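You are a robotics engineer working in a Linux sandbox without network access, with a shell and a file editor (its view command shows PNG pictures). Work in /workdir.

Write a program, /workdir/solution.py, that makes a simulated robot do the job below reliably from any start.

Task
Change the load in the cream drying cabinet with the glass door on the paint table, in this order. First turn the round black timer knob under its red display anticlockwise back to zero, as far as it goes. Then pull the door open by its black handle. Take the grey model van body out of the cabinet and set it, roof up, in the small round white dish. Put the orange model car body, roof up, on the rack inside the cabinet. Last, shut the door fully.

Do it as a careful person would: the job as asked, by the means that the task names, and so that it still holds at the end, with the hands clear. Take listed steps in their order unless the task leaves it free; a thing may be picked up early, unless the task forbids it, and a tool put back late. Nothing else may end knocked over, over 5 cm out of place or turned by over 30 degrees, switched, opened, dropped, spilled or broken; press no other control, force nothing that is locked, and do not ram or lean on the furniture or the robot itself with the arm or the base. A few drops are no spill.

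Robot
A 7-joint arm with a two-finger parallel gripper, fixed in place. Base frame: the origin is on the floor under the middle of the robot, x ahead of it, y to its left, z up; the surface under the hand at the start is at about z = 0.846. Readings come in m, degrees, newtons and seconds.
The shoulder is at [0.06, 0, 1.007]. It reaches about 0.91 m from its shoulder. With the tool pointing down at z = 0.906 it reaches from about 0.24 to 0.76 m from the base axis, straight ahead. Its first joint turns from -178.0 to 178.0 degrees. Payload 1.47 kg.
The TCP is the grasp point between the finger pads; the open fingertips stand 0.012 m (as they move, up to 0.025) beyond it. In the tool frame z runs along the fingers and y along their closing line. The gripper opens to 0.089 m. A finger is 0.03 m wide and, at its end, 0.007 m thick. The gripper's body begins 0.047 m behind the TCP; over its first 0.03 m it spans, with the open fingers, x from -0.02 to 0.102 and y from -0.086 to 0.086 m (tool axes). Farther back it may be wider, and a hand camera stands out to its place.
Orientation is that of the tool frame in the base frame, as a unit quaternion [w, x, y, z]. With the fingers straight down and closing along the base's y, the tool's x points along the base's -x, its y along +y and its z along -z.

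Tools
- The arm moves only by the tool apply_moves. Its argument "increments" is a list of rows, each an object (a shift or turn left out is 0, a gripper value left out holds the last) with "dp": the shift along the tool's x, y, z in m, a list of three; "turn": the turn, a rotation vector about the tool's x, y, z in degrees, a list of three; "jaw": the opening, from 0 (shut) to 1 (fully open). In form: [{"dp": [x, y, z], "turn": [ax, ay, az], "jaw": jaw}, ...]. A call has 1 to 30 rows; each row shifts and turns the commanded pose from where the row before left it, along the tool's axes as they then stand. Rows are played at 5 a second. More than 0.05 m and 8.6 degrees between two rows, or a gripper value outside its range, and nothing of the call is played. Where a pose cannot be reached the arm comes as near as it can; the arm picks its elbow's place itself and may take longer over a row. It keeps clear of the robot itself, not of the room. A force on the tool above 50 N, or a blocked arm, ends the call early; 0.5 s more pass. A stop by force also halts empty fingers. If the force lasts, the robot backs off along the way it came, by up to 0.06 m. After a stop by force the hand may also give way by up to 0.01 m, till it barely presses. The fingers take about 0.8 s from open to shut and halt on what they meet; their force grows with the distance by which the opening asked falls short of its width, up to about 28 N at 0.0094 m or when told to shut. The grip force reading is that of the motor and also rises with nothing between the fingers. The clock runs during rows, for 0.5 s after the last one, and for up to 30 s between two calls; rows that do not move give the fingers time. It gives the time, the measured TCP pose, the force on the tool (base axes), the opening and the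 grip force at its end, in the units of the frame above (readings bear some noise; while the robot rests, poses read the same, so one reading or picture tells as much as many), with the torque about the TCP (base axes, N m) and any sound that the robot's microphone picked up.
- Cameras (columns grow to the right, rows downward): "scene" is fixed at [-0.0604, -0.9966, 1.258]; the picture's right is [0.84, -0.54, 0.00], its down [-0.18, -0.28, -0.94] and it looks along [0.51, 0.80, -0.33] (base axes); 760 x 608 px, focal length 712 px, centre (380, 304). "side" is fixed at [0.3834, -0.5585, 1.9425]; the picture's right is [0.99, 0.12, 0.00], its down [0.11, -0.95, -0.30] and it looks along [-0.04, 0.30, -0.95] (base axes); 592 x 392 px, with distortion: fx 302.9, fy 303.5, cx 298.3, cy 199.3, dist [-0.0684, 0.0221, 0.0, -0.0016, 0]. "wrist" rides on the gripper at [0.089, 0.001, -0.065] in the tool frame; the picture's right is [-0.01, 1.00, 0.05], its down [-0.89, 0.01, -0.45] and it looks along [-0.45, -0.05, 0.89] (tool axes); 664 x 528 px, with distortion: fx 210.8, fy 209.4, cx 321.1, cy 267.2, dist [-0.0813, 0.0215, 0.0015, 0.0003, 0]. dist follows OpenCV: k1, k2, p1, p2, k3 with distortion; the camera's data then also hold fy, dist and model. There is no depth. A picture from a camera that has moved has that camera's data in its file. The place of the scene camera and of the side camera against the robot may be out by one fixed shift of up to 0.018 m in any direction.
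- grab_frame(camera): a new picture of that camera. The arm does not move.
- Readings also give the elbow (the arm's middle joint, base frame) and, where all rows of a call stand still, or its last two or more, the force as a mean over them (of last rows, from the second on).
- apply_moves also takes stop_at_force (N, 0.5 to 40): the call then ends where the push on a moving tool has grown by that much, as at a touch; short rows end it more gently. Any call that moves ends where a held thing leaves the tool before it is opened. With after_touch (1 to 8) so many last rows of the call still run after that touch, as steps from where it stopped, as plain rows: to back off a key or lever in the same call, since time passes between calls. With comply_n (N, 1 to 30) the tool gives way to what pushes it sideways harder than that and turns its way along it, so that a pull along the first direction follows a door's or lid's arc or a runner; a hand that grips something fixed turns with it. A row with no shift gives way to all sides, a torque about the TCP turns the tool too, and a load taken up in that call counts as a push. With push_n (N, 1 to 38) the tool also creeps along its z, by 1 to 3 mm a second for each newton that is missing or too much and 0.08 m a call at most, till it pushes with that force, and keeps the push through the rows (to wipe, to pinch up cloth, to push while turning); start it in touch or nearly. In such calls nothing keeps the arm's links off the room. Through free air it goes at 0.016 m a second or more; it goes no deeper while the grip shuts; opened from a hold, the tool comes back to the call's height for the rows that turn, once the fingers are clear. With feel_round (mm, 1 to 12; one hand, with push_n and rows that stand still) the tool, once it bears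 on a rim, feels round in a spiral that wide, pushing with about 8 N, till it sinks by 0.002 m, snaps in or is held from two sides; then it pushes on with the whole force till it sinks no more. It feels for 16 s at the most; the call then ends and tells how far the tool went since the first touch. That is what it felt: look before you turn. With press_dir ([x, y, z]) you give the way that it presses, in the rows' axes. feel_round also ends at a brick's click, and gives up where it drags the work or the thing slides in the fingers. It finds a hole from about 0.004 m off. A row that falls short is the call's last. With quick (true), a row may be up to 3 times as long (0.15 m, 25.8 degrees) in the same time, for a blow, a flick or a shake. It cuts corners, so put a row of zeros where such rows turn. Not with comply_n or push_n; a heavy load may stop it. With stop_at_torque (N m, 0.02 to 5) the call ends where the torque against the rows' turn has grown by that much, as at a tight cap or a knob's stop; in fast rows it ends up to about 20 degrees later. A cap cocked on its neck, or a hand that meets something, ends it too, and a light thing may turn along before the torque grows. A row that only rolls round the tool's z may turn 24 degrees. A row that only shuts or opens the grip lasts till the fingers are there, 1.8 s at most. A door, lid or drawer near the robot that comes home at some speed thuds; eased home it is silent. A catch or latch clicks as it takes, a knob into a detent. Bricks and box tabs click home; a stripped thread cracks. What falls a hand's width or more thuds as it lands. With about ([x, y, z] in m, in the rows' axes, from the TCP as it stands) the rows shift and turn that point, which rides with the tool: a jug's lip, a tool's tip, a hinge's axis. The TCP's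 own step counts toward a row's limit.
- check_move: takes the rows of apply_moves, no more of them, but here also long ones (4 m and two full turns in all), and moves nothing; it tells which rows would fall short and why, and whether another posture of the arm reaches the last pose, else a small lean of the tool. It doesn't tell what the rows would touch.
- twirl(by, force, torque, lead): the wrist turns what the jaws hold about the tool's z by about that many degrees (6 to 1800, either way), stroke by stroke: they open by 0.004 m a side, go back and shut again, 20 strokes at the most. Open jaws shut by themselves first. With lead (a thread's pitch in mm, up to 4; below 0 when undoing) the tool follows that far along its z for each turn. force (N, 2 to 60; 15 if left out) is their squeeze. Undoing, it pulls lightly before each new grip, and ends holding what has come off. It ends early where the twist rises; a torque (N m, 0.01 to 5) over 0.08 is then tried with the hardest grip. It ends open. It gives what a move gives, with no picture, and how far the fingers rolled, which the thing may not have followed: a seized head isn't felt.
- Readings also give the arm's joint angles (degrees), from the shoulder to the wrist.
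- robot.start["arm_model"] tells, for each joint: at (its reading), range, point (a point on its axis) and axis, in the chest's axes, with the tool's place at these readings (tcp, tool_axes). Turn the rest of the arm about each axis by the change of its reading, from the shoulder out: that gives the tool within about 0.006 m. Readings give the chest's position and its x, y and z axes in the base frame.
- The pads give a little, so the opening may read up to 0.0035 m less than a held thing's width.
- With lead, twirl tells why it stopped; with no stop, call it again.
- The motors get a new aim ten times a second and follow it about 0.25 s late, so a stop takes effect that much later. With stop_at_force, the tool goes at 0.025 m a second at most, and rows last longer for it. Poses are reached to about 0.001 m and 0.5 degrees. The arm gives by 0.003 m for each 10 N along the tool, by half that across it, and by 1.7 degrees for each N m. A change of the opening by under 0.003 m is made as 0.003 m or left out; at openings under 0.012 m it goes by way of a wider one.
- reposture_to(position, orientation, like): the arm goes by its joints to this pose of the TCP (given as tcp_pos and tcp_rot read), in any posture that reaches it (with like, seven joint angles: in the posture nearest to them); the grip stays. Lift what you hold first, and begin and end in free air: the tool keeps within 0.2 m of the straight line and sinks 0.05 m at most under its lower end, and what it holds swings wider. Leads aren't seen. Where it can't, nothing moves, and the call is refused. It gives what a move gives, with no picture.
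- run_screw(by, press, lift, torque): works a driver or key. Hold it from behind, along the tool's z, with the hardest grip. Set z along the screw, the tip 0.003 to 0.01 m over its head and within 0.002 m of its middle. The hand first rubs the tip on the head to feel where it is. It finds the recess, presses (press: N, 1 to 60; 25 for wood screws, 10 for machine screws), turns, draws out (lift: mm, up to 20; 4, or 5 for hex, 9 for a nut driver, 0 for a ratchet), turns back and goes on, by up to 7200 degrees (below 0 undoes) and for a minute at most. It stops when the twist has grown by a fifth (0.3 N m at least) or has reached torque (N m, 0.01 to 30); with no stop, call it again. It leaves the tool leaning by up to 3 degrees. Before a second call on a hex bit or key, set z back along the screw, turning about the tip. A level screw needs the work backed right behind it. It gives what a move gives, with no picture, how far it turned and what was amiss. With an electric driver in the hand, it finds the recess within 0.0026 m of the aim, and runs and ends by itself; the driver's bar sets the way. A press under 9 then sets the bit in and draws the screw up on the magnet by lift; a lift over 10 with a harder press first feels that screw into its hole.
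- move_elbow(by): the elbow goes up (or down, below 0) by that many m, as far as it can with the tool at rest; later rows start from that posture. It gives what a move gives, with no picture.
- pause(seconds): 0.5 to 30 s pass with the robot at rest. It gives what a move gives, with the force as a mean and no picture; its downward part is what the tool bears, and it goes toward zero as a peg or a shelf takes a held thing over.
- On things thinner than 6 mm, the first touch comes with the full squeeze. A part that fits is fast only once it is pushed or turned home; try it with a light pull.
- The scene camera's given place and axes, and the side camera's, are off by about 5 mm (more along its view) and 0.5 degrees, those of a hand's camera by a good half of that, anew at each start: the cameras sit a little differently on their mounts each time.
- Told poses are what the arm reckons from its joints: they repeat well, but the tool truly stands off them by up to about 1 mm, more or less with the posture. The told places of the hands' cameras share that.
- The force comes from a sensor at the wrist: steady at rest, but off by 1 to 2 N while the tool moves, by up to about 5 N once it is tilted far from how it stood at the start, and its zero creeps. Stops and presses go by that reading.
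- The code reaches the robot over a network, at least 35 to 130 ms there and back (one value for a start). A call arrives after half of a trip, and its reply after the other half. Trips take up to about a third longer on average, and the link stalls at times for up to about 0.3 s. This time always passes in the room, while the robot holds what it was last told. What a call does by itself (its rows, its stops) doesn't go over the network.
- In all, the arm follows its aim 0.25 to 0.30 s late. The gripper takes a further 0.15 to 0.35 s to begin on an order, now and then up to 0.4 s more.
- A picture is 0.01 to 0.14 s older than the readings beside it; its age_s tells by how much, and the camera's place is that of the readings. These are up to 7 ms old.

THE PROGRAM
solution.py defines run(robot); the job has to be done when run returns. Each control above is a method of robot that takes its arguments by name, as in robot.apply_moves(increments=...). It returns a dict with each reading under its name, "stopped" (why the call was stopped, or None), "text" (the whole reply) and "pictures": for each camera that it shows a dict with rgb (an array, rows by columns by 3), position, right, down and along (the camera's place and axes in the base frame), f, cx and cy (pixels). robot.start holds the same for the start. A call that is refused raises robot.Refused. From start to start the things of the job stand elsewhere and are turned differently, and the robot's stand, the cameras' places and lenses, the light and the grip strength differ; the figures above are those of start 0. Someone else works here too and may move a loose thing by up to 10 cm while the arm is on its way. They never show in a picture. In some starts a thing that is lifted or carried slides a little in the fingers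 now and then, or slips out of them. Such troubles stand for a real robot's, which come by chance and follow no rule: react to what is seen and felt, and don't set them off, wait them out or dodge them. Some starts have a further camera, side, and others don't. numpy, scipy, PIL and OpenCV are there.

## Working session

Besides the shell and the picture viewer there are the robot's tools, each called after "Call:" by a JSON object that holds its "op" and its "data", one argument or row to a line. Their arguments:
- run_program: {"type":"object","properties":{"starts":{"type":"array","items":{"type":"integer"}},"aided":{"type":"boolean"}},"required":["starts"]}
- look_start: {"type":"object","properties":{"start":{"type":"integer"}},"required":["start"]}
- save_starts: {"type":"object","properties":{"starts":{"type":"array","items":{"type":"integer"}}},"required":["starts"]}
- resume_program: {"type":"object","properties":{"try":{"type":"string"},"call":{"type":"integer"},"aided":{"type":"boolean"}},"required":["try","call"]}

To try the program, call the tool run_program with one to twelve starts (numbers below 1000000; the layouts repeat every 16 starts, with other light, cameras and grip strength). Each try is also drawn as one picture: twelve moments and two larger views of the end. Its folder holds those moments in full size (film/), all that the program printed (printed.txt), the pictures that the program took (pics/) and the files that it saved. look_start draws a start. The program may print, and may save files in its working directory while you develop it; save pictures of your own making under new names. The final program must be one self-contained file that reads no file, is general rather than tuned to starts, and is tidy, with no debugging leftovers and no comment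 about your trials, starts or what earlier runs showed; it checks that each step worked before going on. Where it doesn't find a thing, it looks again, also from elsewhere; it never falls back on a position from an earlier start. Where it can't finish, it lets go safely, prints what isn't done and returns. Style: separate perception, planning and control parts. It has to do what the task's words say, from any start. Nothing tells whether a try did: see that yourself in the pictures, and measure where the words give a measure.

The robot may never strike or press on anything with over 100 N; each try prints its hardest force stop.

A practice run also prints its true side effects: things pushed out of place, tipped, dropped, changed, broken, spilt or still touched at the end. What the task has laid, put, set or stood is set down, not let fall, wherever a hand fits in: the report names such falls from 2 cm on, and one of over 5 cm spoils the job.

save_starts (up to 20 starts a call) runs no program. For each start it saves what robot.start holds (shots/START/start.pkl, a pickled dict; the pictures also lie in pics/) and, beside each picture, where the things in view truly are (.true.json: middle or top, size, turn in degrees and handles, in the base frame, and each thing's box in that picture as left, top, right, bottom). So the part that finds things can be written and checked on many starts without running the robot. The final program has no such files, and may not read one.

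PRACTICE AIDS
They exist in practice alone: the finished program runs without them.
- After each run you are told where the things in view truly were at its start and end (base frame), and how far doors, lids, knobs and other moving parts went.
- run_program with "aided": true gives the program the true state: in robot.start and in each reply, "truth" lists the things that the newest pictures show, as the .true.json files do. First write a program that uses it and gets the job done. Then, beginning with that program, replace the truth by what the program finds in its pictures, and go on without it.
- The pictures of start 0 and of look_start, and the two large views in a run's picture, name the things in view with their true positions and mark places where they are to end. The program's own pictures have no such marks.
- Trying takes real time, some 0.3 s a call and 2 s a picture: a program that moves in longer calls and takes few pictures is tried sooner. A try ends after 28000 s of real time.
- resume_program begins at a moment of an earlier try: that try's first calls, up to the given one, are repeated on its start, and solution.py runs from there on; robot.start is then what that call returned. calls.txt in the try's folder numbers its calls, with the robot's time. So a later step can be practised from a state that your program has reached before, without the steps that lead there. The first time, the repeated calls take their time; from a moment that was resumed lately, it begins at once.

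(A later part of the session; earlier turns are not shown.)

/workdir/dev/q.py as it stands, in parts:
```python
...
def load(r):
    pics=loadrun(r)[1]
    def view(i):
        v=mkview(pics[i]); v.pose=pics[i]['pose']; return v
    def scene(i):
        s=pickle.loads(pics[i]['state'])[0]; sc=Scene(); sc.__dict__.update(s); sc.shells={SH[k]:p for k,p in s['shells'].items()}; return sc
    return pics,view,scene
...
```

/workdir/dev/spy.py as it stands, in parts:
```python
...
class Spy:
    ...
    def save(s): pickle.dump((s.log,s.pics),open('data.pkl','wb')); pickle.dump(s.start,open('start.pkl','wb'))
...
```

Call:
{"op": "run_program", "data": {
  "starts": [400,401,402,403,404,405,406,407]
}}

```text
start 400: the program ran to its end; ended at 354 s after 165 calls; force stops 0; side effects: none; picture: runs/028_start400/film.png
truly, at the start (base frame, m): drying cabinet timer middle [0.619, -0.307, 0.966], turned to 60.0 degrees (shut 0.0, open 100.0); drying cabinet door middle [0.602, -0.14, 0.971], turned to 0.0 degrees (shut 0.0, open 110.0); primed van body shell middle [0.654, -0.167, 0.934], turned 6.0 degrees; decal dish middle [0.555, -0.585, 0.862], turned 96.0 degrees; wagon body shell middle [0.356, -0.593, 0.856], turned 28.0 degrees; drying cabinet rack top [0.701, -0.132, 0.92], turned -84.0 degrees; bare race car body shell middle [0.329, 0.172, 0.854], turned 26.0 degrees; tank relief valve middle [0.612, 0.185, 0.918], slid to -0.0 (shut 0.0, open 0.008); bare coupe body shell middle [0.301, 0.25, 0.855], turned 16.0 degrees; compressor switch middle [0.624, 0.297, 1.018], turned to -12.0 degrees (shut -12.0, open 12.0); airbrush trigger middle [0.348, 0.387, 0.947], slid to -0.0 (shut 0.0, open 0.004)
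truly, at the end (base frame, m): drying cabinet timer middle [0.619, -0.307, 0.966], turned to 0.0 degrees (shut 0.0, open 100.0); drying cabinet door middle [0.602, -0.14, 0.971], turned to 0.0 degrees (shut 0.0, open 110.0); primed van body shell middle [0.555, -0.585, 0.864], turned -33.0 degrees; decal dish middle [0.555, -0.585, 0.862], turned 96.0 degrees; wagon body shell middle [0.694, -0.143, 0.93], turned 7.0 degrees; drying cabinet middle [0.725, -0.17, 0.964], turned -84.0 degrees; drying cabinet start button middle [0.627, -0.323, 0.896], slid to -0.0 (shut 0.0, open 0.002); paint jar middle [0.871, -0.21, 1.293], turned -81.0 degrees; paint jar middle [0.855, -0.106, 1.293], turned -83.0 degrees; paint jar middle [0.871, -0.157, 1.293], turned -38.0 degrees; paint jar middle [0.878, -0.261, 1.293], turned -66.0 degrees; paint jar cap middle [0.871, -0.21, 1.316], turned -81.0 degrees; paint jar middle [0.872, -0.314, 1.293], turned -79.0 degrees; paint jar cap middle [0.855, -0.106, 1.316], turned -83.0 degrees; drying cabinet plug middle [0.903, -0.283, 1.147], turned -84.0 degrees; paint jar cap middle [0.871, -0.157, 1.316], turned -38.0 degrees
truly, parts that move: drying cabinet timer turns from 0 (shut) to 100 (open) degrees: 60 at the start, 0 to 60.1 on the way, 0 at the end; drying cabinet door turns from 0 (shut) to 110 (open) degrees: 0 at the start, 0 to 92 on the way, 0 at the end; tank relief valve slides from 0 (shut) to 8 (open) mm: -0 at the start, -0 to -0 on the way, -0 at the end; compressor switch turns from -12 (shut) to 12 (open) degrees: -12 at the start, -12 to -12 on the way, -12 at the end; airbrush trigger slides from 0 (shut) to 4 (open) mm: -0 at the start, -0 to -0 on the way, -0 at the end; drying cabinet start button slides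 from 0 (shut) to 2 (open) mm: -0 at the start, -0 to -0 on the way, -0 at the end; ultrasonic start button slides from 0 (shut) to 2 (open) mm: -0 at the start, -0 to -0 on the way, -0 at the end; compressor fan turns from 0 (shut) to 360 (open) degrees: 0 at the start, 0 to 0 on the way, 0 at the end

start 401: the program ran to its end; ended at 422 s after 204 calls; force stops 0; side effects: none; picture: runs/028_start401/film.png
truly, at the start (base frame, m): drying cabinet timer middle [0.655, -0.033, 0.975], turned to 60.0 degrees (shut 0.0, open 100.0); drying cabinet door middle [0.618, 0.133, 0.98], turned to 11.3 degrees (shut 0.0, open 110.0); primed van body shell middle [0.695, 0.105, 0.943], turned 4.0 degrees; decal dish middle [0.54, -0.302, 0.871], turned 177.0 degrees; wagon body shell middle [0.398, -0.045, 0.865], turned 155.0 degrees; drying cabinet rack top [0.742, 0.138, 0.929], turned -86.0 degrees
truly, at the end (base frame, m): drying cabinet timer middle [0.655, -0.033, 0.975], turned to 0.0 degrees (shut 0.0, open 100.0); drying cabinet door middle [0.643, 0.133, 0.98], turned to 0.0 degrees (shut 0.0, open 110.0); primed van body shell middle [0.539, -0.302, 0.873], turned -36.0 degrees; decal dish middle [0.54, -0.302, 0.871], turned 177.0 degrees; wagon body shell middle [0.742, 0.129, 0.939], turned -177.0 degrees; drying cabinet rack top [0.742, 0.138, 0.929], turned -86.0 degrees; drying cabinet middle [0.765, 0.1, 0.973], turned -86.0 degrees; drying cabinet start button middle [0.663, -0.05, 0.905], slid to -0.0 (shut 0.0, open 0.002); paint jar middle [0.906, 0.003, 1.302], turned -67.0 degrees; paint jar cap middle [0.906, 0.003, 1.326], turned -67.0 degrees; paint jar middle [0.908, 0.108, 1.302], turned -74.0 degrees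; paint jar middle [0.914, -0.047, 1.302], turned -94.0 degrees; drying cabinet plug middle [0.94, -0.018, 1.156], turned -86.0 degrees; paint jar middle [0.921, 0.058, 1.302], turned -70.0 degrees; paint jar cap middle [0.908, 0.108, 1.326], turned -74.0 degrees; paint jar cap middle [0.914, -0.047, 1.326], turned -94.0 degrees
truly, parts that move: drying cabinet timer turns from 0 (shut) to 100 (open) degrees: 60 at the start, -0 to 60 on the way, 0 at the end; drying cabinet door turns from 0 (shut) to 110 (open) degrees: 11.3 at the start, -0 to 92.5 on the way, 0 at the end; drying cabinet start button slides from 0 (shut) to 2 (open) mm: -0 at the start, -0 to -0 on the way, -0 at the end; ultrasonic start button slides from 0 (shut) to 2 (open) mm: -0 at the start, -0 to -0 on the way, -0 at the end; tank relief valve slides from 0 (shut) to 8 (open) mm: -0 at the start, -0 to -0 on the way, -0 at the end; compressor switch turns from -12 (shut) to 12 (open) degrees: -12 at the start, -12 to -12 on the way, -12 at the end

start 402: the program ran to its end; ended at 514 s after 235 calls; force stops 0; side effects: none; picture: runs/028_start402/film.png
truly, at the start (base frame, m): drying cabinet timer middle [0.394, -0.51, 0.979], turned to 60.0 degrees (shut 0.0, open 100.0); drying cabinet door middle [0.485, -0.357, 0.984], turned to 19.3 degrees (shut 0.0, open 110.0); primed van body shell middle [0.524, -0.448, 0.947], turned -45.0 degrees; decal dish middle [0.063, -0.511, 0.874], turned -43.0 degrees; wagon body shell middle [0.337, -0.337, 0.868], turned 109.0 degrees; drying cabinet rack top [0.581, -0.462, 0.933], turned -135.0 degrees; measuring jug middle [-0.054, -0.71, 0.931], turned -155.0 degrees; ultrasonic start button middle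 [0.198, -0.724, 0.904], slid to -0.0 (shut 0.0, open 0.002); drying cabinet start button middle [0.387, -0.526, 0.909], slid to -0.0 (shut 0.0, open 0.002)
truly, at the end (base frame, m): drying cabinet timer middle [0.394, -0.51, 0.979], turned to 0.0 degrees (shut 0.0, open 100.0); drying cabinet door middle [0.511, -0.391, 0.984], turned to 0.0 degrees (shut 0.0, open 110.0); primed van body shell middle [0.065, -0.512, 0.877], turned -64.0 degrees; decal dish middle [0.063, -0.511, 0.874], turned -43.0 degrees; wagon body shell middle [0.574, -0.469, 0.942], turned 136.0 degrees; drying cabinet rack top [0.581, -0.462, 0.933], turned -135.0 degrees; drying cabinet middle [0.567, -0.505, 0.976], turned -135.0 degrees; drying cabinet start button middle [0.387, -0.526, 0.909], slid to -0.0 (shut 0.0, open 0.002); paint jar middle [0.589, -0.672, 1.306], turned -158.0 degrees; paint jar cap middle [0.589, -0.672, 1.329], turned -158.0 degrees; paint jar middle [0.549, -0.711, 1.306], turned -118.0 degrees; paint jar middle [0.633, -0.646, 1.306], turned -159.0 degrees; drying cabinet plug middle [0.593, -0.714, 1.159], turned -135.0 degrees; paint jar cap middle [0.549, -0.711, 1.329], turned -118.0 degrees; paint jar middle [0.672, -0.61, 1.306], turned -157.0 degrees; paint jar cap middle [0.633, -0.646, 1.329], turned -159.0 degrees
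truly, parts that move: drying cabinet timer turns from 0 (shut) to 100 (open) degrees: 60 at the start, -0 to 60 on the way, 0 at the end; drying cabinet door turns from 0 (shut) to 110 (open) degrees: 19.3 at the start, -0 to 91.8 on the way, 0 at the end; ultrasonic start button slides from 0 (shut) to 2 (open) mm: -0 at the start, -0 to -0 on the way, -0 at the end; drying cabinet start button slides from 0 (shut) to 2 (open) mm: -0 at the start, -0 to -0 on the way, -0 at the end; tank relief valve slides from 0 (shut) to 8 (open) mm: -0 at the start, -0 to -0 on the way, -0 at the end; compressor switch turns from -12 (shut) to 12 (open) degrees: -12 at the start, -12 to -12 on the way, -12 at the end; compressor fan turns from 0 (shut) to 360 (open) degrees: 0 at the start, 0 to 0 on the way, 0 at the end

start 403: the program ran to its end; ended at 458 s after 208 calls; force stops 0; side effects: none; picture: runs/028_start403/film.png
truly, at the start (base frame, m): drying cabinet timer middle [0.655, 0.195, 0.961], turned to 60.0 degrees (shut 0.0, open 100.0); drying cabinet door middle [0.521, 0.301, 0.966], turned to 12.4 degrees (shut 0.0, open 110.0); primed van body shell middle [0.601, 0.328, 0.928], turned 42.0 degrees; decal dish middle [0.626, -0.171, 0.856], turned -142.0 degrees; wagon body shell middle [0.392, 0.138, 0.85], turned 122.0 degrees
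truly, at the end (base frame, m): drying cabinet timer middle [0.655, 0.195, 0.961], turned to 0.0 degrees (shut 0.0, open 100.0); drying cabinet door middle [0.543, 0.319, 0.966], turned to 0.0 degrees (shut 0.0, open 110.0); primed van body shell middle [0.627, -0.173, 0.858], turned 2.0 degrees; decal dish middle [0.626, -0.171, 0.856], turned -142.0 degrees; wagon body shell middle [0.625, 0.376, 0.924], turned 42.0 degrees; drying cabinet rack top [0.618, 0.384, 0.915], turned -48.0 degrees; drying cabinet middle [0.66, 0.367, 0.958], turned -48.0 degrees; drying cabinet start button middle [0.671, 0.187, 0.891], slid to -0.0 (shut 0.0, open 0.002); paint jar middle [0.793, 0.418, 1.288], turned -64.0 degrees; paint jar cap middle [0.793, 0.418, 1.311], turned -64.0 degrees; paint jar middle [0.868, 0.343, 1.288], turned -56.0 degrees; drying cabinet plug middle [0.87, 0.382, 1.141], turned -48.0 degrees; paint jar middle [0.843, 0.389, 1.288], turned -37.0 degrees; paint jar middle [0.774, 0.466, 1.288], turned -44.0 degrees; paint jar cap middle [0.868, 0.343, 1.311], turned -56.0 degrees; paint jar cap middle [0.843, 0.389, 1.311], turned -37.0 degrees
truly, parts that move: drying cabinet timer turns from 0 (shut) to 100 (open) degrees: 60 at the start, 0 to 60.1 on the way, 0 at the end; drying cabinet door turns from 0 (shut) to 110 (open) degrees: 12.4 at the start, -0 to 92.1 on the way, 0 at the end; drying cabinet start button slides from 0 (shut) to 2 (open) mm: -0 at the start, -0 to -0 on the way, -0 at the end; tank relief valve slides from 0 (shut) to 8 (open) mm: -0 at the start, -0 to -0 on the way, -0 at the end; compressor switch turns from -12 (shut) to 12 (open) degrees: -12 at the start, -12 to -12 on the way, -12 at the end; ultrasonic start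 button slides from 0 (shut) to 2 (open) mm: -0 at the start, -0 to -0 on the way, -0 at the end

start 404: the program ran to its end; ended at 330 s after 157 calls; force stops 0; side effects: none; picture: runs/028_start404/film.png
truly, at the start (base frame, m): drying cabinet timer middle [0.628, -0.17, 0.974], turned to 60.0 degrees (shut 0.0, open 100.0); drying cabinet door middle [0.646, -0.004, 0.979], turned to 0.0 degrees (shut 0.0, open 110.0); primed van body shell middle [0.692, -0.041, 0.942], turned -7.0 degrees; decal dish middle [0.432, -0.387, 0.87], turned -111.0 degrees; wagon body shell middle [0.361, -0.07, 0.864], turned -172.0 degrees; drying cabinet rack top [0.745, -0.017, 0.928], turned -97.0 degrees; drying cabinet start button middle [0.633, -0.187, 0.904], slid to -0.0 (shut 0.0, open 0.002); ultrasonic start button middle [0.606, -0.459, 0.899], slid to -0.0 (shut 0.0, open 0.002); ultrasonic bath middle [0.7, -0.415, 0.927], turned -97.0 degrees; measuring jug middle [0.419, -0.617, 0.927], turned -116.0 degrees; drying cabinet middle [0.761, -0.059, 0.972], turned -97.0 degrees
truly, at the end (base frame, m): drying cabinet timer middle [0.628, -0.17, 0.974], turned to 0.1 degrees (shut 0.0, open 100.0); drying cabinet door middle [0.646, -0.004, 0.979], turned to 0.0 degrees (shut 0.0, open 110.0); primed van body shell middle [0.431, -0.388, 0.872], turned -66.0 degrees; decal dish middle [0.432, -0.387, 0.87], turned -111.0 degrees; wagon body shell middle [0.744, -0.027, 0.938], turned -7.0 degrees; drying cabinet rack top [0.745, -0.017, 0.928], turned -97.0 degrees; drying cabinet middle [0.761, -0.059, 0.972], turned -97.0 degrees; drying cabinet start button middle [0.633, -0.187, 0.904], slid to -0.0 (shut 0.0, open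 0.002); paint jar middle [0.888, -0.127, 1.301], turned -106.0 degrees; paint jar cap middle [0.888, -0.127, 1.325], turned -106.0 degrees; paint jar middle [0.876, -0.23, 1.301], turned -73.0 degrees; paint jar middle [0.893, -0.179, 1.301], turned -107.0 degrees; paint jar middle [0.905, -0.077, 1.301], turned -82.0 degrees; drying cabinet plug middle [0.911, -0.207, 1.155], turned -97.0 degrees; paint jar cap middle [0.876, -0.23, 1.325], turned -73.0 degrees; paint jar cap middle [0.893, -0.179, 1.325], turned -107.0 degrees
truly, parts that move: drying cabinet timer turns from 0 (shut) to 100 (open) degrees: 60 at the start, 0.1 to 60 on the way, 0.1 at the end; drying cabinet door turns from 0 (shut) to 110 (open) degrees: 0 at the start, 0 to 91.7 on the way, 0 at the end; drying cabinet start button slides from 0 (shut) to 2 (open) mm: -0 at the start, -0 to -0 on the way, -0 at the end; ultrasonic start button slides from 0 (shut) to 2 (open) mm: -0 at the start, -0 to -0 on the way, -0 at the end; tank relief valve slides from 0 (shut) to 8 (open) mm: -0 at the start, -0 to -0 on the way, -0 at the end; compressor switch turns from -12 (shut) to 12 (open) degrees: -12 at the start, -12 to -12 on the way, -12 at the end; airbrush trigger slides from 0 (shut) to 4 (open) mm: -0 at the start, -0 to -0 on the way, -0 at the end

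start 405: the program ran to its end; ended at 355 s after 168 calls; force stops 0; side effects: none; picture: runs/028_start405/film.png
truly, at the start (base frame, m): drying cabinet timer middle [0.393, -0.57, 0.965], turned to 60.0 degrees (shut 0.0, open 100.0); drying cabinet door middle [0.501, -0.438, 0.97], turned to 11.9 degrees (shut 0.0, open 110.0); primed van body shell middle [0.526, -0.517, 0.933], turned -48.0 degrees; decal dish middle [0.087, -0.637, 0.86], turned -7.0 degrees; wagon body shell middle [0.231, -0.361, 0.854], turned 117.0 degrees
truly, at the end (base frame, m): drying cabinet timer middle [0.393, -0.57, 0.965], turned to 0.0 degrees (shut 0.0, open 100.0); drying cabinet door middle [0.517, -0.459, 0.97], turned to 0.0 degrees (shut 0.0, open 110.0); primed van body shell middle [0.086, -0.637, 0.863], turned -49.0 degrees; decal dish middle [0.087, -0.637, 0.86], turned -7.0 degrees; wagon body shell middle [0.569, -0.535, 0.928], turned -48.0 degrees; drying cabinet rack top [0.582, -0.535, 0.919], turned -138.0 degrees; drying cabinet start button middle [0.384, -0.586, 0.895], slid to -0.0 (shut 0.0, open 0.002); drying cabinet middle [0.565, -0.576, 0.962], turned -138.0 degrees; ultrasonic bath middle [0.283, -0.8, 0.917], turned -138.0 degrees; drying cabinet cord middle [0.568, -0.771, 0.964]; ultrasonic start button middle [0.183, -0.771, 0.89], slid to -0.0 (shut 0.0, open 0.002); drying cabinet plug middle [0.578, -0.787, 1.145], turned -138.0 degrees
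truly, parts that move: drying cabinet timer turns from 0 (shut) to 100 (open) degrees: 60 at the start, 0 to 60.1 on the way, 0 at the end; drying cabinet door turns from 0 (shut) to 110 (open) degrees: 11.9 at the start, -0 to 91.5 on the way, 0 at the end; drying cabinet start button slides from 0 (shut) to 2 (open) mm: -0 at the start, -0 to -0 on the way, -0 at the end; tank relief valve slides from 0 (shut) to 8 (open) mm: -0 at the start, -0 to -0 on the way, -0 at the end; ultrasonic start button slides from 0 (shut) to 2 (open) mm: -0 at the start, -0 to -0 on the way, -0 at the end; airbrush trigger slides from 0 (shut) to 4 (open) mm: -0 at the start, -0 to -0 on the way, -0 at the end; compressor switch turns from -12 (shut) to 12 (open) degrees: -12 at the start, -12 to -12 on the way, -12 at the end

start 406: the program ran to its end; ended at 358 s after 171 calls; force stops 0; side effects: none; picture: runs/028_start406/film.png
truly, at the start (base frame, m): drying cabinet timer middle [0.395, -0.547, 0.965], turned to 60.0 degrees (shut 0.0, open 100.0); drying cabinet door middle [0.49, -0.405, 0.97], turned to 11.5 degrees (shut 0.0, open 110.0); primed van body shell middle [0.523, -0.481, 0.932], turned -43.0 degrees; decal dish middle [0.227, -0.564, 0.86], turned -35.0 degrees; wagon body shell middle [0.103, -0.451, 0.854], turned 5.0 degrees; drying cabinet rack top [0.58, -0.493, 0.919], turned -133.0 degrees; drying cabinet start button middle [0.388, -0.563, 0.895], slid to -0.0 (shut 0.0, open 0.002)
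truly, at the end (base frame, m): drying cabinet timer middle [0.395, -0.547, 0.965], turned to 0.0 degrees (shut 0.0, open 100.0); drying cabinet door middle [0.508, -0.424, 0.97], turned to 0.0 degrees (shut 0.0, open 110.0); primed van body shell middle [0.227, -0.564, 0.862], turned -82.0 degrees; decal dish middle [0.227, -0.564, 0.86], turned -35.0 degrees; wagon body shell middle [0.571, -0.5, 0.928], turned 137.0 degrees; drying cabinet rack top [0.58, -0.493, 0.919], turned -133.0 degrees; drying cabinet middle [0.567, -0.536, 0.962], turned -133.0 degrees; drying cabinet start button middle [0.388, -0.563, 0.895], slid to -0.0 (shut 0.0, open 0.002); paint jar middle [0.592, -0.704, 1.292], turned -158.0 degrees; paint jar middle [0.63, -0.667, 1.292], turned -128.0 degrees; paint jar cap middle [0.592, -0.704, 1.315], turned -158.0 degrees; paint jar cap middle [0.63, -0.667, 1.315], turned -128.0 degrees; paint jar middle [0.557, -0.744, 1.292], turned -145.0 degrees; paint jar middle [0.67, -0.636, 1.292], turned -85.0 degrees; drying cabinet plug middle [0.6, -0.745, 1.145], turned -133.0 degrees; paint jar cap middle [0.557, -0.744, 1.315], turned -145.0 degrees
truly, parts that move: drying cabinet timer turns from 0 (shut) to 100 (open) degrees: 60 at the start, 0 to 60.3 on the way, 0 at the end; drying cabinet door turns from 0 (shut) to 110 (open) degrees: 11.5 at the start, 0 to 92.1 on the way, 0 at the end; drying cabinet start button slides from 0 (shut) to 2 (open) mm: -0 at the start, -0 to -0 on the way, -0 at the end; tank relief valve slides from 0 (shut) to 8 (open) mm: -0 at the start, -0 to -0 on the way, -0 at the end; compressor switch turns from -12 (shut) to 12 (open) degrees: -12 at the start, -12 to -12 on the way, -12 at the end;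 ultrasonic start button slides from 0 (shut) to 2 (open) mm: -0 at the start, -0 to -0 on the way, -0 at the end; compressor fan turns from 0 (shut) to 360 (open) degrees: 0 at the start, 0 to 0 on the way, 0 at the end

start 407: the program ran to its end; ended at 381 s after 175 calls; force stops 0; side effects: none; picture: runs/028_start407/film.png
truly, at the start (base frame, m): drying cabinet timer middle [0.66, -0.19, 0.976], turned to 60.0 degrees (shut 0.0, open 100.0); drying cabinet door middle [0.664, -0.023, 0.981], turned to 0.0 degrees (shut 0.0, open 110.0); primed van body shell middle [0.713, -0.057, 0.943], turned -2.0 degrees; decal dish middle [0.507, -0.389, 0.871], turned -34.0 degrees; wagon body shell middle [0.485, -0.138, 0.865], turned 82.0 degrees; drying cabinet start button middle [0.665, -0.207, 0.906], slid to -0.0 (shut 0.0, open 0.002)
truly, at the end (base frame, m): drying cabinet timer middle [0.66, -0.19, 0.976], turned to 0.0 degrees (shut 0.0, open 100.0); drying cabinet door middle [0.664, -0.023, 0.981], turned to 0.0 degrees (shut 0.0, open 110.0); primed van body shell middle [0.509, -0.39, 0.873], turned -62.0 degrees; decal dish middle [0.507, -0.389, 0.871], turned -34.0 degrees; wagon body shell middle [0.764, -0.039, 0.939], turned -2.0 degrees; drying cabinet rack top [0.764, -0.028, 0.93], turned -92.0 degrees; drying cabinet middle [0.783, -0.069, 0.973], turned -92.0 degrees; drying cabinet start button middle [0.665, -0.207, 0.906], slid to -0.0 (shut 0.0, open 0.002); paint jar middle [0.913, -0.124, 1.303], turned -95.0 degrees; paint jar middle [0.912, -0.178, 1.303], turned -113.0 degrees; paint jar cap middle [0.913, -0.124, 1.326], turned -95.0 degrees; paint jar cap middle [0.912, -0.178, 1.326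], turned -113.0 degrees; paint jar middle [0.925, -0.074, 1.303], turned -95.0 degrees; paint jar middle [0.913, -0.23, 1.303], turned -96.0 degrees; drying cabinet plug middle [0.944, -0.204, 1.156], turned -92.0 degrees; paint jar cap middle [0.925, -0.074, 1.326], turned -95.0 degrees
truly, parts that move: drying cabinet timer turns from 0 (shut) to 100 (open) degrees: 60 at the start, 0 to 60 on the way, 0 at the end; drying cabinet door turns from 0 (shut) to 110 (open) degrees: 0 at the start, 0 to 92 on the way, 0 at the end; drying cabinet start button slides from 0 (shut) to 2 (open) mm: -0 at the start, -0 to -0 on the way, -0 at the end; tank relief valve slides from 0 (shut) to 8 (open) mm: -0 at the start, -0 to -0 on the way, -0 at the end; ultrasonic start button slides from 0 (shut) to 2 (open) mm: -0 at the start, -0 to -0 on the way, -0 at the end; airbrush trigger slides from 0 (shut) to 4 (open) mm: -0 at the start, -0 to -0 on the way, -0 at the end; compressor switch turns from -12 (shut) to 12 (open) degrees: -12 at the start, -12 to -12 on the way, -12 at the end
```

```bash
cd /workdir && for d in runs/028_*; do echo "$d: [$(cat $d/printed.txt)] $(ls $d/pics | wc -l) pics"; done; ls runs/028_start402; ls runs/028_start402/pics | tail -20; ls runs/028_start402/film; sed -n 1,12p runs/028_start402/calls.txt
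```

```text
runs/028_start400: [] 74 pics
runs/028_start401: [] 86 pics
runs/028_start402: [] 92 pics
runs/028_start403: [] 92 pics
runs/028_start404: [] 74 pics
runs/028_start405: [] 74 pics
runs/028_start406: [] 74 pics
runs/028_start407: [] 74 pics
calls.txt
film
film.png
pics
printed.txt
solution.py
223_wrist.json
223_wrist.png
227_wrist.json
227_wrist.png
231_wrist.json
231_wrist.png
234_wrist.json
234_wrist.png
245_wrist.json
245_wrist.png
248_wrist.json
248_wrist.png
256_wrist.json
256_wrist.png
259_wrist.json
259_wrist.png
266_wrist.json
266_wrist.png
275_wrist.json
275_wrist.png
00_0s.png
01_17s.png
02_45s.png
03_75s.png
04_101s.png
05_131s.png
06_168s.png
07_220s.png
08_279s.png
09_348s.png
10_435s.png
11_514s.png
1 0.1 s grab_frame
2 0.2 s grab_frame
3 1.3 s pause
4 1.4 s grab_frame
5 3.8 s apply_moves
6 6.4 s apply_moves
7 7.5 s pause
8 7.7 s grab_frame
9 10.2 s reposture_to
10 11.1 s reposture_to
11 11.9 s reposture_to
12 17.0 s reposture_to
```

Call:
{"op": "run_program", "data": {
  "starts": [408,409,410,411,412,413,414,415]
}}

```text
start 408: the program ran to its end; ended at 390 s after 184 calls; force stops 0; side effects: none; picture: runs/029_start408/film.png
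truly, at the start (base frame, m): drying cabinet timer middle [0.469, 0.4, 0.964], turned to 60.0 degrees (shut 0.0, open 100.0); drying cabinet door middle [0.346, 0.513, 0.969], turned to 0.0 degrees (shut 0.0, open 110.0); primed van body shell middle [0.403, 0.528, 0.932], turned 47.0 degrees; decal dish middle [0.598, 0.17, 0.859], turned -129.0 degrees; wagon body shell middle [0.394, 0.136, 0.854], turned -52.0 degrees; drying cabinet rack top [0.416, 0.585, 0.918], turned -43.0 degrees; bare race car body shell middle [-0.065, 0.568, 0.851], turned 67.0 degrees; bare coupe body shell middle [-0.137, 0.608, 0.853], turned 57.0 degrees
truly, at the end (base frame, m): drying cabinet timer middle [0.469, 0.4, 0.964], turned to 0.0 degrees (shut 0.0, open 100.0); drying cabinet door middle [0.346, 0.513, 0.969], turned to 0.0 degrees (shut 0.0, open 110.0); primed van body shell middle [0.599, 0.169, 0.862], turned 27.0 degrees; decal dish middle [0.598, 0.17, 0.859], turned -129.0 degrees; wagon body shell middle [0.424, 0.578, 0.928], turned 47.0 degrees; drying cabinet rack top [0.416, 0.585, 0.918], turned -43.0 degrees; drying cabinet middle [0.459, 0.572, 0.962], turned -43.0 degrees; drying cabinet start button middle [0.486, 0.393, 0.894], slid to -0.0 (shut 0.0, open 0.002); paint jar middle [0.593, 0.637, 1.291], turned -68.0 degrees; paint jar middle [0.629, 0.601, 1.291], turned -38.0 degrees; paint jar cap middle [0.593, 0.637, 1.314], turned -68.0 degrees; paint jar cap middle [0.629, 0.601, 1.314], turned -38.0 degrees; drying cabinet plug middle [0.667, 0.605, 1.144], turned -43.0 degrees; paint jar middle [0.512, 0.704, 1.291], turned -29.0 degrees; paint jar middle [0.671, 0.572, 1.291], turned -25.0 degrees; paint jar middle [0.562, 0.682, 1.291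], turned -24.0 degrees
truly, parts that move: drying cabinet timer turns from 0 (shut) to 100 (open) degrees: 60 at the start, -0 to 60 on the way, 0 at the end; drying cabinet door turns from 0 (shut) to 110 (open) degrees: 0 at the start, 0 to 91.7 on the way, 0 at the end; drying cabinet start button slides from 0 (shut) to 2 (open) mm: -0 at the start, -0 to -0 on the way, -0 at the end; tank relief valve slides from 0 (shut) to 8 (open) mm: -0 at the start, -0 to -0 on the way, -0 at the end; ultrasonic start button slides from 0 (shut) to 2 (open) mm: -0 at the start, -0 to -0 on the way, -0 at the end; compressor switch turns from -12 (shut) to 12 (open) degrees: -12 at the start, -12 to -12 on the way, -12 at the end

start 409: the program ran to its end; ended at 381 s after 191 calls; force stops 0; side effects: none; picture: runs/029_start409/film.png
truly, at the start (base frame, m): drying cabinet timer middle [0.66, -0.132, 0.967], turned to 60.0 degrees (shut 0.0, open 100.0); drying cabinet door middle [0.659, 0.035, 0.972], turned to 0.0 degrees (shut 0.0, open 110.0); primed van body shell middle [0.709, 0.003, 0.935], turned 0.0 degrees; decal dish middle [0.532, -0.373, 0.863], turned 151.0 degrees; wagon body shell middle [0.394, -0.014, 0.857], turned 39.0 degrees; drying cabinet rack top [0.758, 0.033, 0.921], turned -90.0 degrees; measuring jug middle [0.516, -0.572, 0.92], turned -90.0 degrees; drying cabinet start button middle [0.666, -0.149, 0.897], slid to -0.0 (shut 0.0, open 0.002)
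truly, at the end (base frame, m): drying cabinet timer middle [0.66, -0.132, 0.967], turned to 0.1 degrees (shut 0.0, open 100.0); drying cabinet door middle [0.659, 0.034, 0.972], turned to 0.0 degrees (shut 0.0, open 110.0); primed van body shell middle [0.532, -0.375, 0.865], turned -20.0 degrees; decal dish middle [0.532, -0.373, 0.863], turned 151.0 degrees; wagon body shell middle [0.758, 0.023, 0.931], turned 0.0 degrees; drying cabinet rack top [0.758, 0.033, 0.921], turned -90.0 degrees; drying cabinet middle [0.779, -0.007, 0.965], turned -90.0 degrees; drying cabinet start button middle [0.666, -0.149, 0.897], slid to -0.0 (shut 0.0, open 0.002); paint jar middle [0.92, -0.061, 1.294], turned -86.0 degrees; paint jar middle [0.917, -0.008, 1.294], turned -89.0 degrees; paint jar middle [0.924, -0.112, 1.294], turned -50.0 degrees; paint jar cap middle [0.92, -0.061, 1.318], turned -86.0 degrees; drying cabinet plug middle [0.945, -0.137, 1.148], turned -90.0 degrees; paint jar cap middle [0.917, -0.008, 1.318], turned -89.0 degrees; paint jar middle [0.921, -0.164, 1.294], turned -75.0 degrees; paint jar cap middle [0.924, -0.112, 1.318], turned -50.0 degrees
truly, parts that move: drying cabinet timer turns from 0 (shut) to 100 (open) degrees: 60 at the start, 0.1 to 60 on the way, 0.1 at the end; drying cabinet door turns from 0 (shut) to 110 (open) degrees: 0 at the start, 0 to 91.6 on the way, 0 at the end; drying cabinet start button slides from 0 (shut) to 2 (open) mm: -0 at the start, -0 to -0 on the way, -0 at the end; tank relief valve slides from 0 (shut) to 8 (open) mm: -0 at the start, -0 to -0 on the way, -0 at the end; ultrasonic start button slides from 0 (shut) to 2 (open) mm: -0 at the start, -0 to -0 on the way, -0 at the end; airbrush trigger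 slides from 0 (shut) to 4 (open) mm: -0 at the start, -0 to -0 on the way, -0 at the end; compressor switch turns from -12 (shut) to 12 (open) degrees: -12 at the start, -12 to -12 on the way, -12 at the end; compressor fan turns from 0 (shut) to 360 (open) degrees: 0 at the start, 0 to 0 on the way, 0 at the end

start 410: the program ran to its end; ended at 388 s after 184 calls; force stops 0; side effects: none; picture: runs/029_start410/film.png
truly, at the start (base frame, m): drying cabinet timer middle [0.644, -0.094, 0.962], turned to 60.0 degrees (shut 0.0, open 100.0); drying cabinet door middle [0.627, 0.072, 0.967], turned to 0.0 degrees (shut 0.0, open 110.0); primed van body shell middle [0.679, 0.045, 0.93], turned 6.0 degrees; decal dish middle [0.515, -0.393, 0.857], turned -9.0 degrees; wagon body shell middle [0.425, 0.007, 0.851], turned 132.0 degrees; bare race car body shell middle [0.354, 0.385, 0.849], turned 26.0 degrees; bare coupe body shell middle [0.327, 0.463, 0.851], turned 16.0 degrees; airbrush trigger middle [0.374, 0.6, 0.942], slid to -0.0 (shut 0.0, open 0.004); tank relief valve middle [0.638, 0.398, 0.914], slid to -0.0 (shut 0.0, open 0.008); compressor switch middle [0.649, 0.509, 1.013], turned to -12.0 degrees (shut -12.0, open 12.0)
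truly, at the end (base frame, m): drying cabinet timer middle [0.644, -0.094, 0.962], turned to 0.0 degrees (shut 0.0, open 100.0); drying cabinet door middle [0.627, 0.072, 0.967], turned to 0.0 degrees (shut 0.0, open 110.0); primed van body shell middle [0.515, -0.394, 0.86], turned -34.0 degrees; decal dish middle [0.515, -0.393, 0.857], turned -9.0 degrees; wagon body shell middle [0.727, 0.07, 0.925], turned 6.0 degrees; drying cabinet rack top [0.726, 0.08, 0.916], turned -84.0 degrees; drying cabinet middle [0.75, 0.042, 0.959], turned -84.0 degrees; drying cabinet start button middle [0.652, -0.11, 0.892], slid to -0.0 (shut 0.0, open 0.002); paint jar middle [0.885, 0.054, 1.289], turned -92.0 degrees; paint jar middle [0.902, -0.049, 1.289], turned -96.0 degrees; paint jar middle [0.903, 0.005, 1.289], turned -68.0 degrees; paint jar middle [0.903, -0.101, 1.289], turned -92.0 degrees; drying cabinet plug middle [0.928, -0.071, 1.142], turned -84.0 degrees; paint jar cap middle [0.903, -0.101, 1.312], turned -92.0 degrees; paint jar middle [0.889, 0.106, 1.289], turned -84.0 degrees; paint jar middle [0.908, -0.152, 1.289], turned -75.0 degrees
truly, parts that move: drying cabinet timer turns from 0 (shut) to 100 (open) degrees: 60 at the start, 0 to 60 on the way, 0 at the end; drying cabinet door turns from 0 (shut) to 110 (open) degrees: 0 at the start, 0 to 91.7 on the way, 0 at the end; airbrush trigger slides from 0 (shut) to 4 (open) mm: -0 at the start, -0 to -0 on the way, -0 at the end; tank relief valve slides from 0 (shut) to 8 (open) mm: -0 at the start, -0 to -0 on the way, -0 at the end; compressor switch turns from -12 (shut) to 12 (open) degrees: -12 at the start, -12 to -12 on the way, -12 at the end; drying cabinet start button slides from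 0 (shut) to 2 (open) mm: -0 at the start, -0 to -0 on the way, -0 at the end; ultrasonic start button slides from 0 (shut) to 2 (open) mm: -0 at the start, -0 to -0 on the way, -0 at the end; kettle lid turns from 0 (shut) to 82 (open) degrees: -0 at the start, -0 to -0 on the way, -0 at the end

start 411: the program ran to its end; ended at 365 s after 176 calls; force stops 0; side effects: none; picture: runs/029_start411/film.png
truly, at the start (base frame, m): drying cabinet timer middle [0.569, 0.347, 0.966], turned to 60.0 degrees (shut 0.0, open 100.0); drying cabinet door middle [0.458, 0.472, 0.971], turned to 0.0 degrees (shut 0.0, open 110.0); primed van body shell middle [0.517, 0.481, 0.933], turned 41.0 degrees; decal dish middle [0.574, 0.131, 0.861], turned -30.0 degrees; wagon body shell middle [0.338, 0.314, 0.855], turned 137.0 degrees; drying cabinet rack top [0.534, 0.536, 0.92], turned -49.0 degrees; bare race car body shell middle [0.055, 0.567, 0.853], turned 61.0 degrees; bare coupe body shell middle [-0.013, 0.613, 0.854], turned 51.0 degrees
truly, at the end (base frame, m): drying cabinet timer middle [0.569, 0.347, 0.966], turned to 0.1 degrees (shut 0.0, open 100.0); drying cabinet door middle [0.458, 0.472, 0.971], turned to 0.0 degrees (shut 0.0, open 110.0); primed van body shell middle [0.575, 0.131, 0.863], turned 21.0 degrees; decal dish middle [0.574, 0.131, 0.861], turned -30.0 degrees; wagon body shell middle [0.541, 0.529, 0.929], turned 42.0 degrees; drying cabinet rack top [0.534, 0.536, 0.92], turned -49.0 degrees; drying cabinet middle [0.576, 0.519, 0.963], turned -49.0 degrees; drying cabinet start button middle [0.585, 0.338, 0.896], slid to -0.0 (shut 0.0, open 0.002); paint jar middle [0.717, 0.573, 1.293], turned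 -46.0 degrees; paint jar middle [0.68, 0.61, 1.293], turned -48.0 degrees; paint jar cap middle [0.717, 0.573, 1.316], turned -46.0 degrees; paint jar middle [0.783, 0.493, 1.293], turned -57.0 degrees; paint jar middle [0.758, 0.537, 1.293], turned -47.0 degrees; drying cabinet plug middle [0.786, 0.532, 1.146], turned -49.0 degrees; paint jar cap middle [0.68, 0.61, 1.316], turned -48.0 degrees; paint jar cap middle [0.783, 0.493, 1.316], turned -57.0 degrees
truly, parts that move: drying cabinet timer turns from 0 (shut) to 100 (open) degrees: 60 at the start, 0.1 to 60 on the way, 0.1 at the end; drying cabinet door turns from 0 (shut) to 110 (open) degrees: 0 at the start, 0 to 91.9 on the way, 0 at the end; drying cabinet start button slides from 0 (shut) to 2 (open) mm: -0 at the start, -0 to -0 on the way, -0 at the end; tank relief valve slides from 0 (shut) to 8 (open) mm: -0 at the start, -0 to -0 on the way, -0 at the end; ultrasonic start button slides from 0 (shut) to 2 (open) mm: -0 at the start, -0 to -0 on the way, -0 at the end; compressor switch turns from -12 (shut) to 12 (open) degrees: -12 at the start, -12 to -12 on the way, -12 at the end; airbrush trigger slides from 0 (shut) to 4 (open) mm: -0 at the start, -0 to -0 on the way, -0 at the end

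start 412: the program ran to its end; ended at 820 s after 393 calls; force stops 0; side effects: none; picture: runs/029_start412/film.png
truly, at the start (base frame, m): drying cabinet timer middle [0.631, -0.153, 0.973], turned to 60.0 degrees (shut 0.0, open 100.0); drying cabinet door middle [0.615, 0.017, 0.978], turned to 12.5 degrees (shut 0.0, open 110.0); primed van body shell middle [0.69, -0.022, 0.941], turned -4.0 degrees; decal dish middle [0.528, -0.359, 0.869], turned -146.0 degrees; wagon body shell middle [0.332, -0.206, 0.863], turned -172.0 degrees; measuring jug middle [0.501, -0.587, 0.926], turned -98.0 degrees; ultrasonic start button middle [0.62, -0.443, 0.898], slid to -0.0 (shut 0.0, open 0.002)
truly, at the end (base frame, m): drying cabinet timer middle [0.631, -0.153, 0.973], turned to 0.0 degrees (shut 0.0, open 100.0); drying cabinet door middle [0.643, 0.013, 0.978], turned to 0.0 degrees (shut 0.0, open 110.0); primed van body shell middle [0.528, -0.36, 0.871], turned -24.0 degrees; decal dish middle [0.528, -0.359, 0.869], turned -146.0 degrees; wagon body shell middle [0.742, -0.006, 0.937], turned -4.0 degrees; drying cabinet rack top [0.742, 0.004, 0.927], turned -94.0 degrees; drying cabinet middle [0.759, -0.038, 0.971], turned -94.0 degrees; drying cabinet start button middle [0.636, -0.171, 0.903], slid to -0.0 (shut 0.0, open 0.002); paint jar middle [0.883, -0.153, 1.3], turned -47.0 degrees; paint jar middle [0.897, -0.049, 1.3], turned -93.0 degrees; paint jar cap middle [0.883, -0.153, 1.324], turned -47.0 degrees; paint jar middle [0.899, -0.103, 1.3], turned -107.0 degrees; paint jar middle [0.885, -0.205, 1.3], turned -102.0 degrees; drying cabinet plug middle [0.915, -0.18, 1.154], turned -94.0 degrees; paint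 jar cap middle [0.897, -0.049, 1.324], turned -93.0 degrees; paint jar cap middle [0.899, -0.103, 1.324], turned -107.0 degrees
truly, parts that move: drying cabinet timer turns from 0 (shut) to 100 (open) degrees: 60 at the start, -0 to 60 on the way, 0 at the end; drying cabinet door turns from 0 (shut) to 110 (open) degrees: 12.5 at the start, -0 to 92.3 on the way, 0 at the end; ultrasonic start button slides from 0 (shut) to 2 (open) mm: -0 at the start, -0 to -0 on the way, -0 at the end; drying cabinet start button slides from 0 (shut) to 2 (open) mm: -0 at the start, -0 to -0 on the way, -0 at the end; tank relief valve slides from 0 (shut) to 8 (open) mm: -0 at the start, -0 to -0 on the way, -0 at the end; compressor switch turns from -12 (shut) to 12 (open) degrees: -12 at the start, -12 to -12 on the way, -12 at the end; compressor fan turns from 0 (shut) to 360 (open) degrees: 0 at the start, 0 to 0 on the way, 0 at the end

start 413: the program ran to its end; ended at 421 s after 199 calls; force stops 0; side effects: none; picture: runs/029_start413/film.png
truly, at the start (base frame, m): drying cabinet timer middle [0.283, -0.604, 0.963], turned to 60.0 degrees (shut 0.0, open 100.0); drying cabinet door middle [0.399, -0.479, 0.968], turned to 11.8 degrees (shut 0.0, open 110.0); primed van body shell middle [0.42, -0.56, 0.931], turned -52.0 degrees; decal dish middle [0.021, -0.554, 0.858], turned -108.0 degrees; wagon body shell middle [0.068, -0.414, 0.852], turned 37.0 degrees; drying cabinet rack top [0.474, -0.581, 0.917], turned -142.0 degrees
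truly, at the end (base frame, m): drying cabinet timer middle [0.283, -0.604, 0.963], turned to 0.3 degrees (shut 0.0, open 100.0); drying cabinet door middle [0.414, -0.501, 0.968], turned to 0.0 degrees (shut 0.0, open 110.0); primed van body shell middle [0.02, -0.555, 0.861], turned -72.0 degrees; decal dish middle [0.021, -0.554, 0.858], turned -108.0 degrees; wagon body shell middle [0.461, -0.579, 0.926], turned -51.0 degrees; drying cabinet rack top [0.474, -0.581, 0.917], turned -142.0 degrees; drying cabinet start button middle [0.274, -0.62, 0.893], slid to -0.0 (shut 0.0, open 0.002); drying cabinet middle [0.455, -0.621, 0.96], turned -142.0 degrees; drying cabinet cord middle [0.446, -0.815, 0.963]; ultrasonic bath middle [0.159, -0.827, 0.915], turned -142.0 degrees; ultrasonic start button middle [0.062, -0.791, 0.888], slid to -0.0 (shut 0.0, open 0.002); drying cabinet plug middle [0.455, -0.832, 1.143], turned -142.0 degrees; tank relief valve middle [0.695, -0.336, 0.915], slid to -0.0 (shut 0.0, open 0.008)
truly, parts that move: drying cabinet timer turns from 0 (shut) to 100 (open) degrees: 60 at the start, 0 to 60 on the way, 0.3 at the end; drying cabinet door turns from 0 (shut) to 110 (open) degrees: 11.8 at the start, -0 to 92.1 on the way, 0 at the end; drying cabinet start button slides from 0 (shut) to 2 (open) mm: -0 at the start, -0 to -0 on the way, -0 at the end; tank relief valve slides from 0 (shut) to 8 (open) mm: -0 at the start, -0 to -0 on the way, -0 at the end; ultrasonic start button slides from 0 (shut) to 2 (open) mm: -0 at the start, -0 to -0 on the way, -0 at the end; airbrush trigger slides from 0 (shut) to 4 (open) mm: -0 at the start, -0 to -0 on the way, -0 at the end; compressor switch turns from -12 (shut) to 12 (open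) degrees: -12 at the start, -12 to -12 on the way, -12 at the end; compressor fan turns from 0 (shut) to 360 (open) degrees: 0 at the start, 0 to 0 on the way, 0 at the end

start 414: the program ran to its end; ended at 535 s after 241 calls; force stops 0; side effects: none; picture: runs/029_start414/film.png
truly, at the start (base frame, m): drying cabinet timer middle [0.587, 0.324, 0.98], turned to 60.0 degrees (shut 0.0, open 100.0); drying cabinet door middle [0.452, 0.429, 0.985], turned to 12.2 degrees (shut 0.0, open 110.0); primed van body shell middle [0.531, 0.457, 0.948], turned 43.0 degrees; decal dish middle [0.569, 0.016, 0.875], turned 14.0 degrees; wagon body shell middle [0.315, 0.207, 0.869], turned 170.0 degrees; drying cabinet rack top [0.547, 0.513, 0.934], turned -47.0 degrees
truly, at the end (base frame, m): drying cabinet timer middle [0.587, 0.324, 0.98], turned to 0.0 degrees (shut 0.0, open 100.0); drying cabinet door middle [0.472, 0.446, 0.985], turned to 0.0 degrees (shut 0.0, open 110.0); primed van body shell middle [0.57, 0.015, 0.878], turned 43.0 degrees; decal dish middle [0.569, 0.016, 0.875], turned 14.0 degrees; wagon body shell middle [0.554, 0.505, 0.943], turned 43.0 degrees; drying cabinet rack top [0.547, 0.513, 0.934], turned -47.0 degrees; drying cabinet middle [0.589, 0.497, 0.977], turned -47.0 degrees; drying cabinet start button middle [0.603, 0.316, 0.91], slid to -0.0 (shut 0.0, open 0.002); paint jar middle [0.758, 0.513, 1.307], turned -71.0 degrees; paint jar cap middle [0.758, 0.513, 1.33], turned -71.0 degrees; paint jar middle [0.693, 0.593, 1.307], turned -35.0 degrees; paint jar middle [0.733, 0.558, 1.307], turned -25.0 degrees; drying cabinet plug middle [0.799, 0.515, 1.16], turned -47.0 degrees;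 paint jar middle [0.651, 0.624, 1.307], turned -71.0 degrees; paint jar middle [0.8, 0.481, 1.307], turned -23.0 degrees; paint jar cap middle [0.693, 0.593, 1.33], turned -35.0 degrees
truly, parts that move: drying cabinet timer turns from 0 (shut) to 100 (open) degrees: 60 at the start, -0 to 60 on the way, 0 at the end; drying cabinet door turns from 0 (shut) to 110 (open) degrees: 12.2 at the start, -0 to 92 on the way, 0 at the end; drying cabinet start button slides from 0 (shut) to 2 (open) mm: -0 at the start, -0 to -0 on the way, -0 at the end; tank relief valve slides from 0 (shut) to 8 (open) mm: -0 at the start, -0 to -0 on the way, -0 at the end; ultrasonic start button slides from 0 (shut) to 2 (open) mm: -0 at the start, -0 to -0 on the way, -0 at the end; airbrush trigger slides from 0 (shut) to 4 (open) mm: -0 at the start, -0 to -0 on the way, -0 at the end; compressor switch turns from -12 (shut) to 12 (open) degrees: -12 at the start, -12 to -12 on the way, -12 at the end; compressor fan turns from 0 (shut) to 360 (open) degrees: 0 at the start, 0 to 0 on the way, 0 at the end

start 415: the program ran to its end; ended at 399 s after 189 calls; force stops 0; side effects: none; picture: runs/029_start415/film.png
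truly, at the start (base frame, m): drying cabinet timer middle [0.545, 0.372, 0.974], turned to 60.0 degrees (shut 0.0, open 100.0); drying cabinet door middle [0.397, 0.463, 0.979], turned to 16.2 degrees (shut 0.0, open 110.0); primed van body shell middle [0.482, 0.501, 0.942], turned 46.0 degrees; decal dish middle [0.482, 0.265, 0.869], turned 72.0 degrees; wagon body shell middle [0.344, 0.142, 0.863], turned 176.0 degrees; drying cabinet rack top [0.495, 0.558, 0.928], turned -44.0 degrees; bare race car body shell middle [0.014, 0.547, 0.861], turned 66.0 degrees; bare coupe body shell middle [-0.067, 0.597, 0.863], turned 72.0 degrees; airbrush trigger middle [-0.112, 0.723, 0.954], slid to -0.0 (shut 0.0, open 0.004); tank relief valve middle [0.22, 0.741, 0.926], slid to -0.0 (shut 0.0, open 0.008); compressor switch middle [0.157, 0.834, 1.025], turned to -12.0 degrees (shut -12.0, open 12.0)
truly, at the end (base frame, m): drying cabinet timer middle [0.545, 0.372, 0.974], turned to 0.0 degrees (shut 0.0, open 100.0); drying cabinet door middle [0.424, 0.487, 0.979], turned to 0.0 degrees (shut 0.0, open 110.0); primed van body shell middle [0.482, 0.264, 0.872], turned 67.0 degrees; decal dish middle [0.482, 0.265, 0.869], turned 72.0 degrees; wagon body shell middle [0.503, 0.551, 0.937], turned 47.0 degrees; drying cabinet rack top [0.495, 0.558, 0.928], turned -44.0 degrees; drying cabinet middle [0.537, 0.545, 0.971], turned -44.0 degrees; drying cabinet start button middle [0.562, 0.365, 0.904], slid to -0.0 (shut 0.0, open 0.002); paint jar middle [0.671, 0.608, 1.301], turned -56.0 degrees; paint jar middle [0.632, 0.641, 1.301], turned -53.0 degrees; paint jar middle [0.713, 0.578, 1.301], turned -9.0 degrees; drying cabinet plug middle [0.746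, 0.575, 1.154], turned -44.0 degrees; paint jar middle [0.603, 0.686, 1.301], turned -8.0 degrees; paint jar middle [0.556, 0.711, 1.301], turned -63.0 degrees; paint jar cap middle [0.556, 0.711, 1.324], turned -63.0 degrees; drying cabinet cord middle [0.731, 0.564, 0.973]
truly, parts that move: drying cabinet timer turns from 0 (shut) to 100 (open) degrees: 60 at the start, 0 to 60 on the way, 0 at the end; drying cabinet door turns from 0 (shut) to 110 (open) degrees: 16.2 at the start, -0 to 92.3 on the way, 0 at the end; airbrush trigger slides from 0 (shut) to 4 (open) mm: -0 at the start, -0 to -0 on the way, -0 at the end; tank relief valve slides from 0 (shut) to 8 (open) mm: -0 at the start, -0 to -0 on the way, -0 at the end; compressor switch turns from -12 (shut) to 12 (open) degrees: -12 at the start, -12 to -12 on the way, -12 at the end; drying cabinet start button slides from 0 (shut) to 2 (open) mm: -0 at the start, -0 to -0 on the way, -0 at the end; ultrasonic start button slides from 0 (shut) to 2 (open) mm: -0 at the start, -0 to -0 on the way, -0 at the end; compressor fan turns from 0 (shut) to 360 (open) degrees: 0 at the start, 0 to 0 on the way, 0 at the end
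```

```bash
cd /workdir && for d in runs/029_*; do echo "$d: [$(cat $d/printed.txt)]"; done; cat runs/029_start412/pics/$(ls runs/029_start412/pics | grep wrist.json | tail -1); echo; grep -v -E "grab_frame$|pause$|apply_moves$|reposture_to$|check_move$" runs/029_start412/calls.txt | head -40; cat > dev/endcrops.py <<'EOF'
import json,glob,sys,numpy as np,cv2
from PIL import Image
END={400:((0.555,-0.585,0.864),(0.694,-0.143,0.93)),401:((0.539,-0.302,0.873),(0.742,0.129,0.939)),
402:((0.065,-0.512,0.877),(0.574,-0.469,0.942)),403:((0.627,-0.173,0.858),(0.625,0.376,0.924)),
404:((0.431,-0.388,0.872),(0.744,-0.027,0.938)),405:((0.086,-0.637,0.863),(0.569,-0.535,0.928)),
406:((0.227,-0.564,0.862),(0.571,-0.5,0.928)),407:((0.509,-0.39,0.873),(0.764,-0.039,0.939)),
408:((0.599,0.169,0.862),(0.424,0.578,0.928)),409:((0.532,-0.375,0.865),(0.758,0.023,0.931)),
410:((0.515,-0.394,0.86),(0.727,0.07,0.925)),411:((0.575,0.131,0.863),(0.541,0.529,0.929)),
412:((0.528,-0.36,0.871),(0.742,-0.006,0.937)),413:((0.02,-0.555,0.861),(0.461,-0.579,0.926)),
414:((0.57,0.015,0.878),(0.554,0.505,0.943)),415:((0.482,0.264,0.872),(0.503,0.551,0.937))}
def crop(d,p,maxd,skip=0):
    fs=sorted(glob.glob(d+'/pics/*_wrist.json'),key=lambda f:int(f.split('/')[-1].split('_')[0]))
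    for f in fs[::-1][2+skip:]:
        c=json.load(open(f)); R=np.c_[c['right'],c['down'],c['along']]; q=(np.array(p)-c['position'])@R
        if q[2]<0.05 or np.linalg.norm(q)>maxd or np.hypot(*q[:2])/q[2]>0.9: continue
        K=np.array([[c['f'],0,c['cx']],[0,c.get('fy',c['f']),c['cy']],[0,0,1.]])
        u=cv2.projectPoints(q[None],np.zeros(3),np.zeros(3),K,np.array(c.get('dist',[0]*5),float))[0].ravel()
        r=c['f']*0.07/q[2]
        return np.array(Image.open(f[:-4]+'png').convert('RGB').crop((u[0]-r,u[1]-r,u[0]+r,u[1]+r)).resize((200,200),Image.BICUBIC))
    return np.zeros((200,200,3),np.uint8)
if __name__=='__main__':
    t=[]
    for s,(v,c) in END.items():
        d=sorted(glob.glob(f'runs/*_start{s}'))[-1]
        a=np.hstack([crop(d,v,0.42),crop(d,c,0.36,2)]); cv2.putText(a,str(s),(3,18),0,0.6,(255,0,0),2); t.append(a)
    Image.fromarray(np.vstack([np.hstack(t[i:i+4]) for i in range(0,len(t),4)])).save('view/ends.png')
EOF
python dev/endcrops.py
```

```text
runs/029_start408: []
runs/029_start409: []
runs/029_start410: []
runs/029_start411: []
runs/029_start412: []
runs/029_start413: []
runs/029_start414: []
runs/029_start415: []
{"position": [0.431, -0.0737, 1.0434], "right": [0.0084, 0.998, 0.0632], "down": [0.5869, -0.0561, 0.8077], "along": [0.8097, 0.0304, -0.5862], "f": 236.5, "cx": 336.0, "cy": 271.3, "fy": 236.8, "dist": [-0.1149, 0.0205, -0.0009, -0.0002, 0], "model": "radial", "age_s": 0.047}
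```

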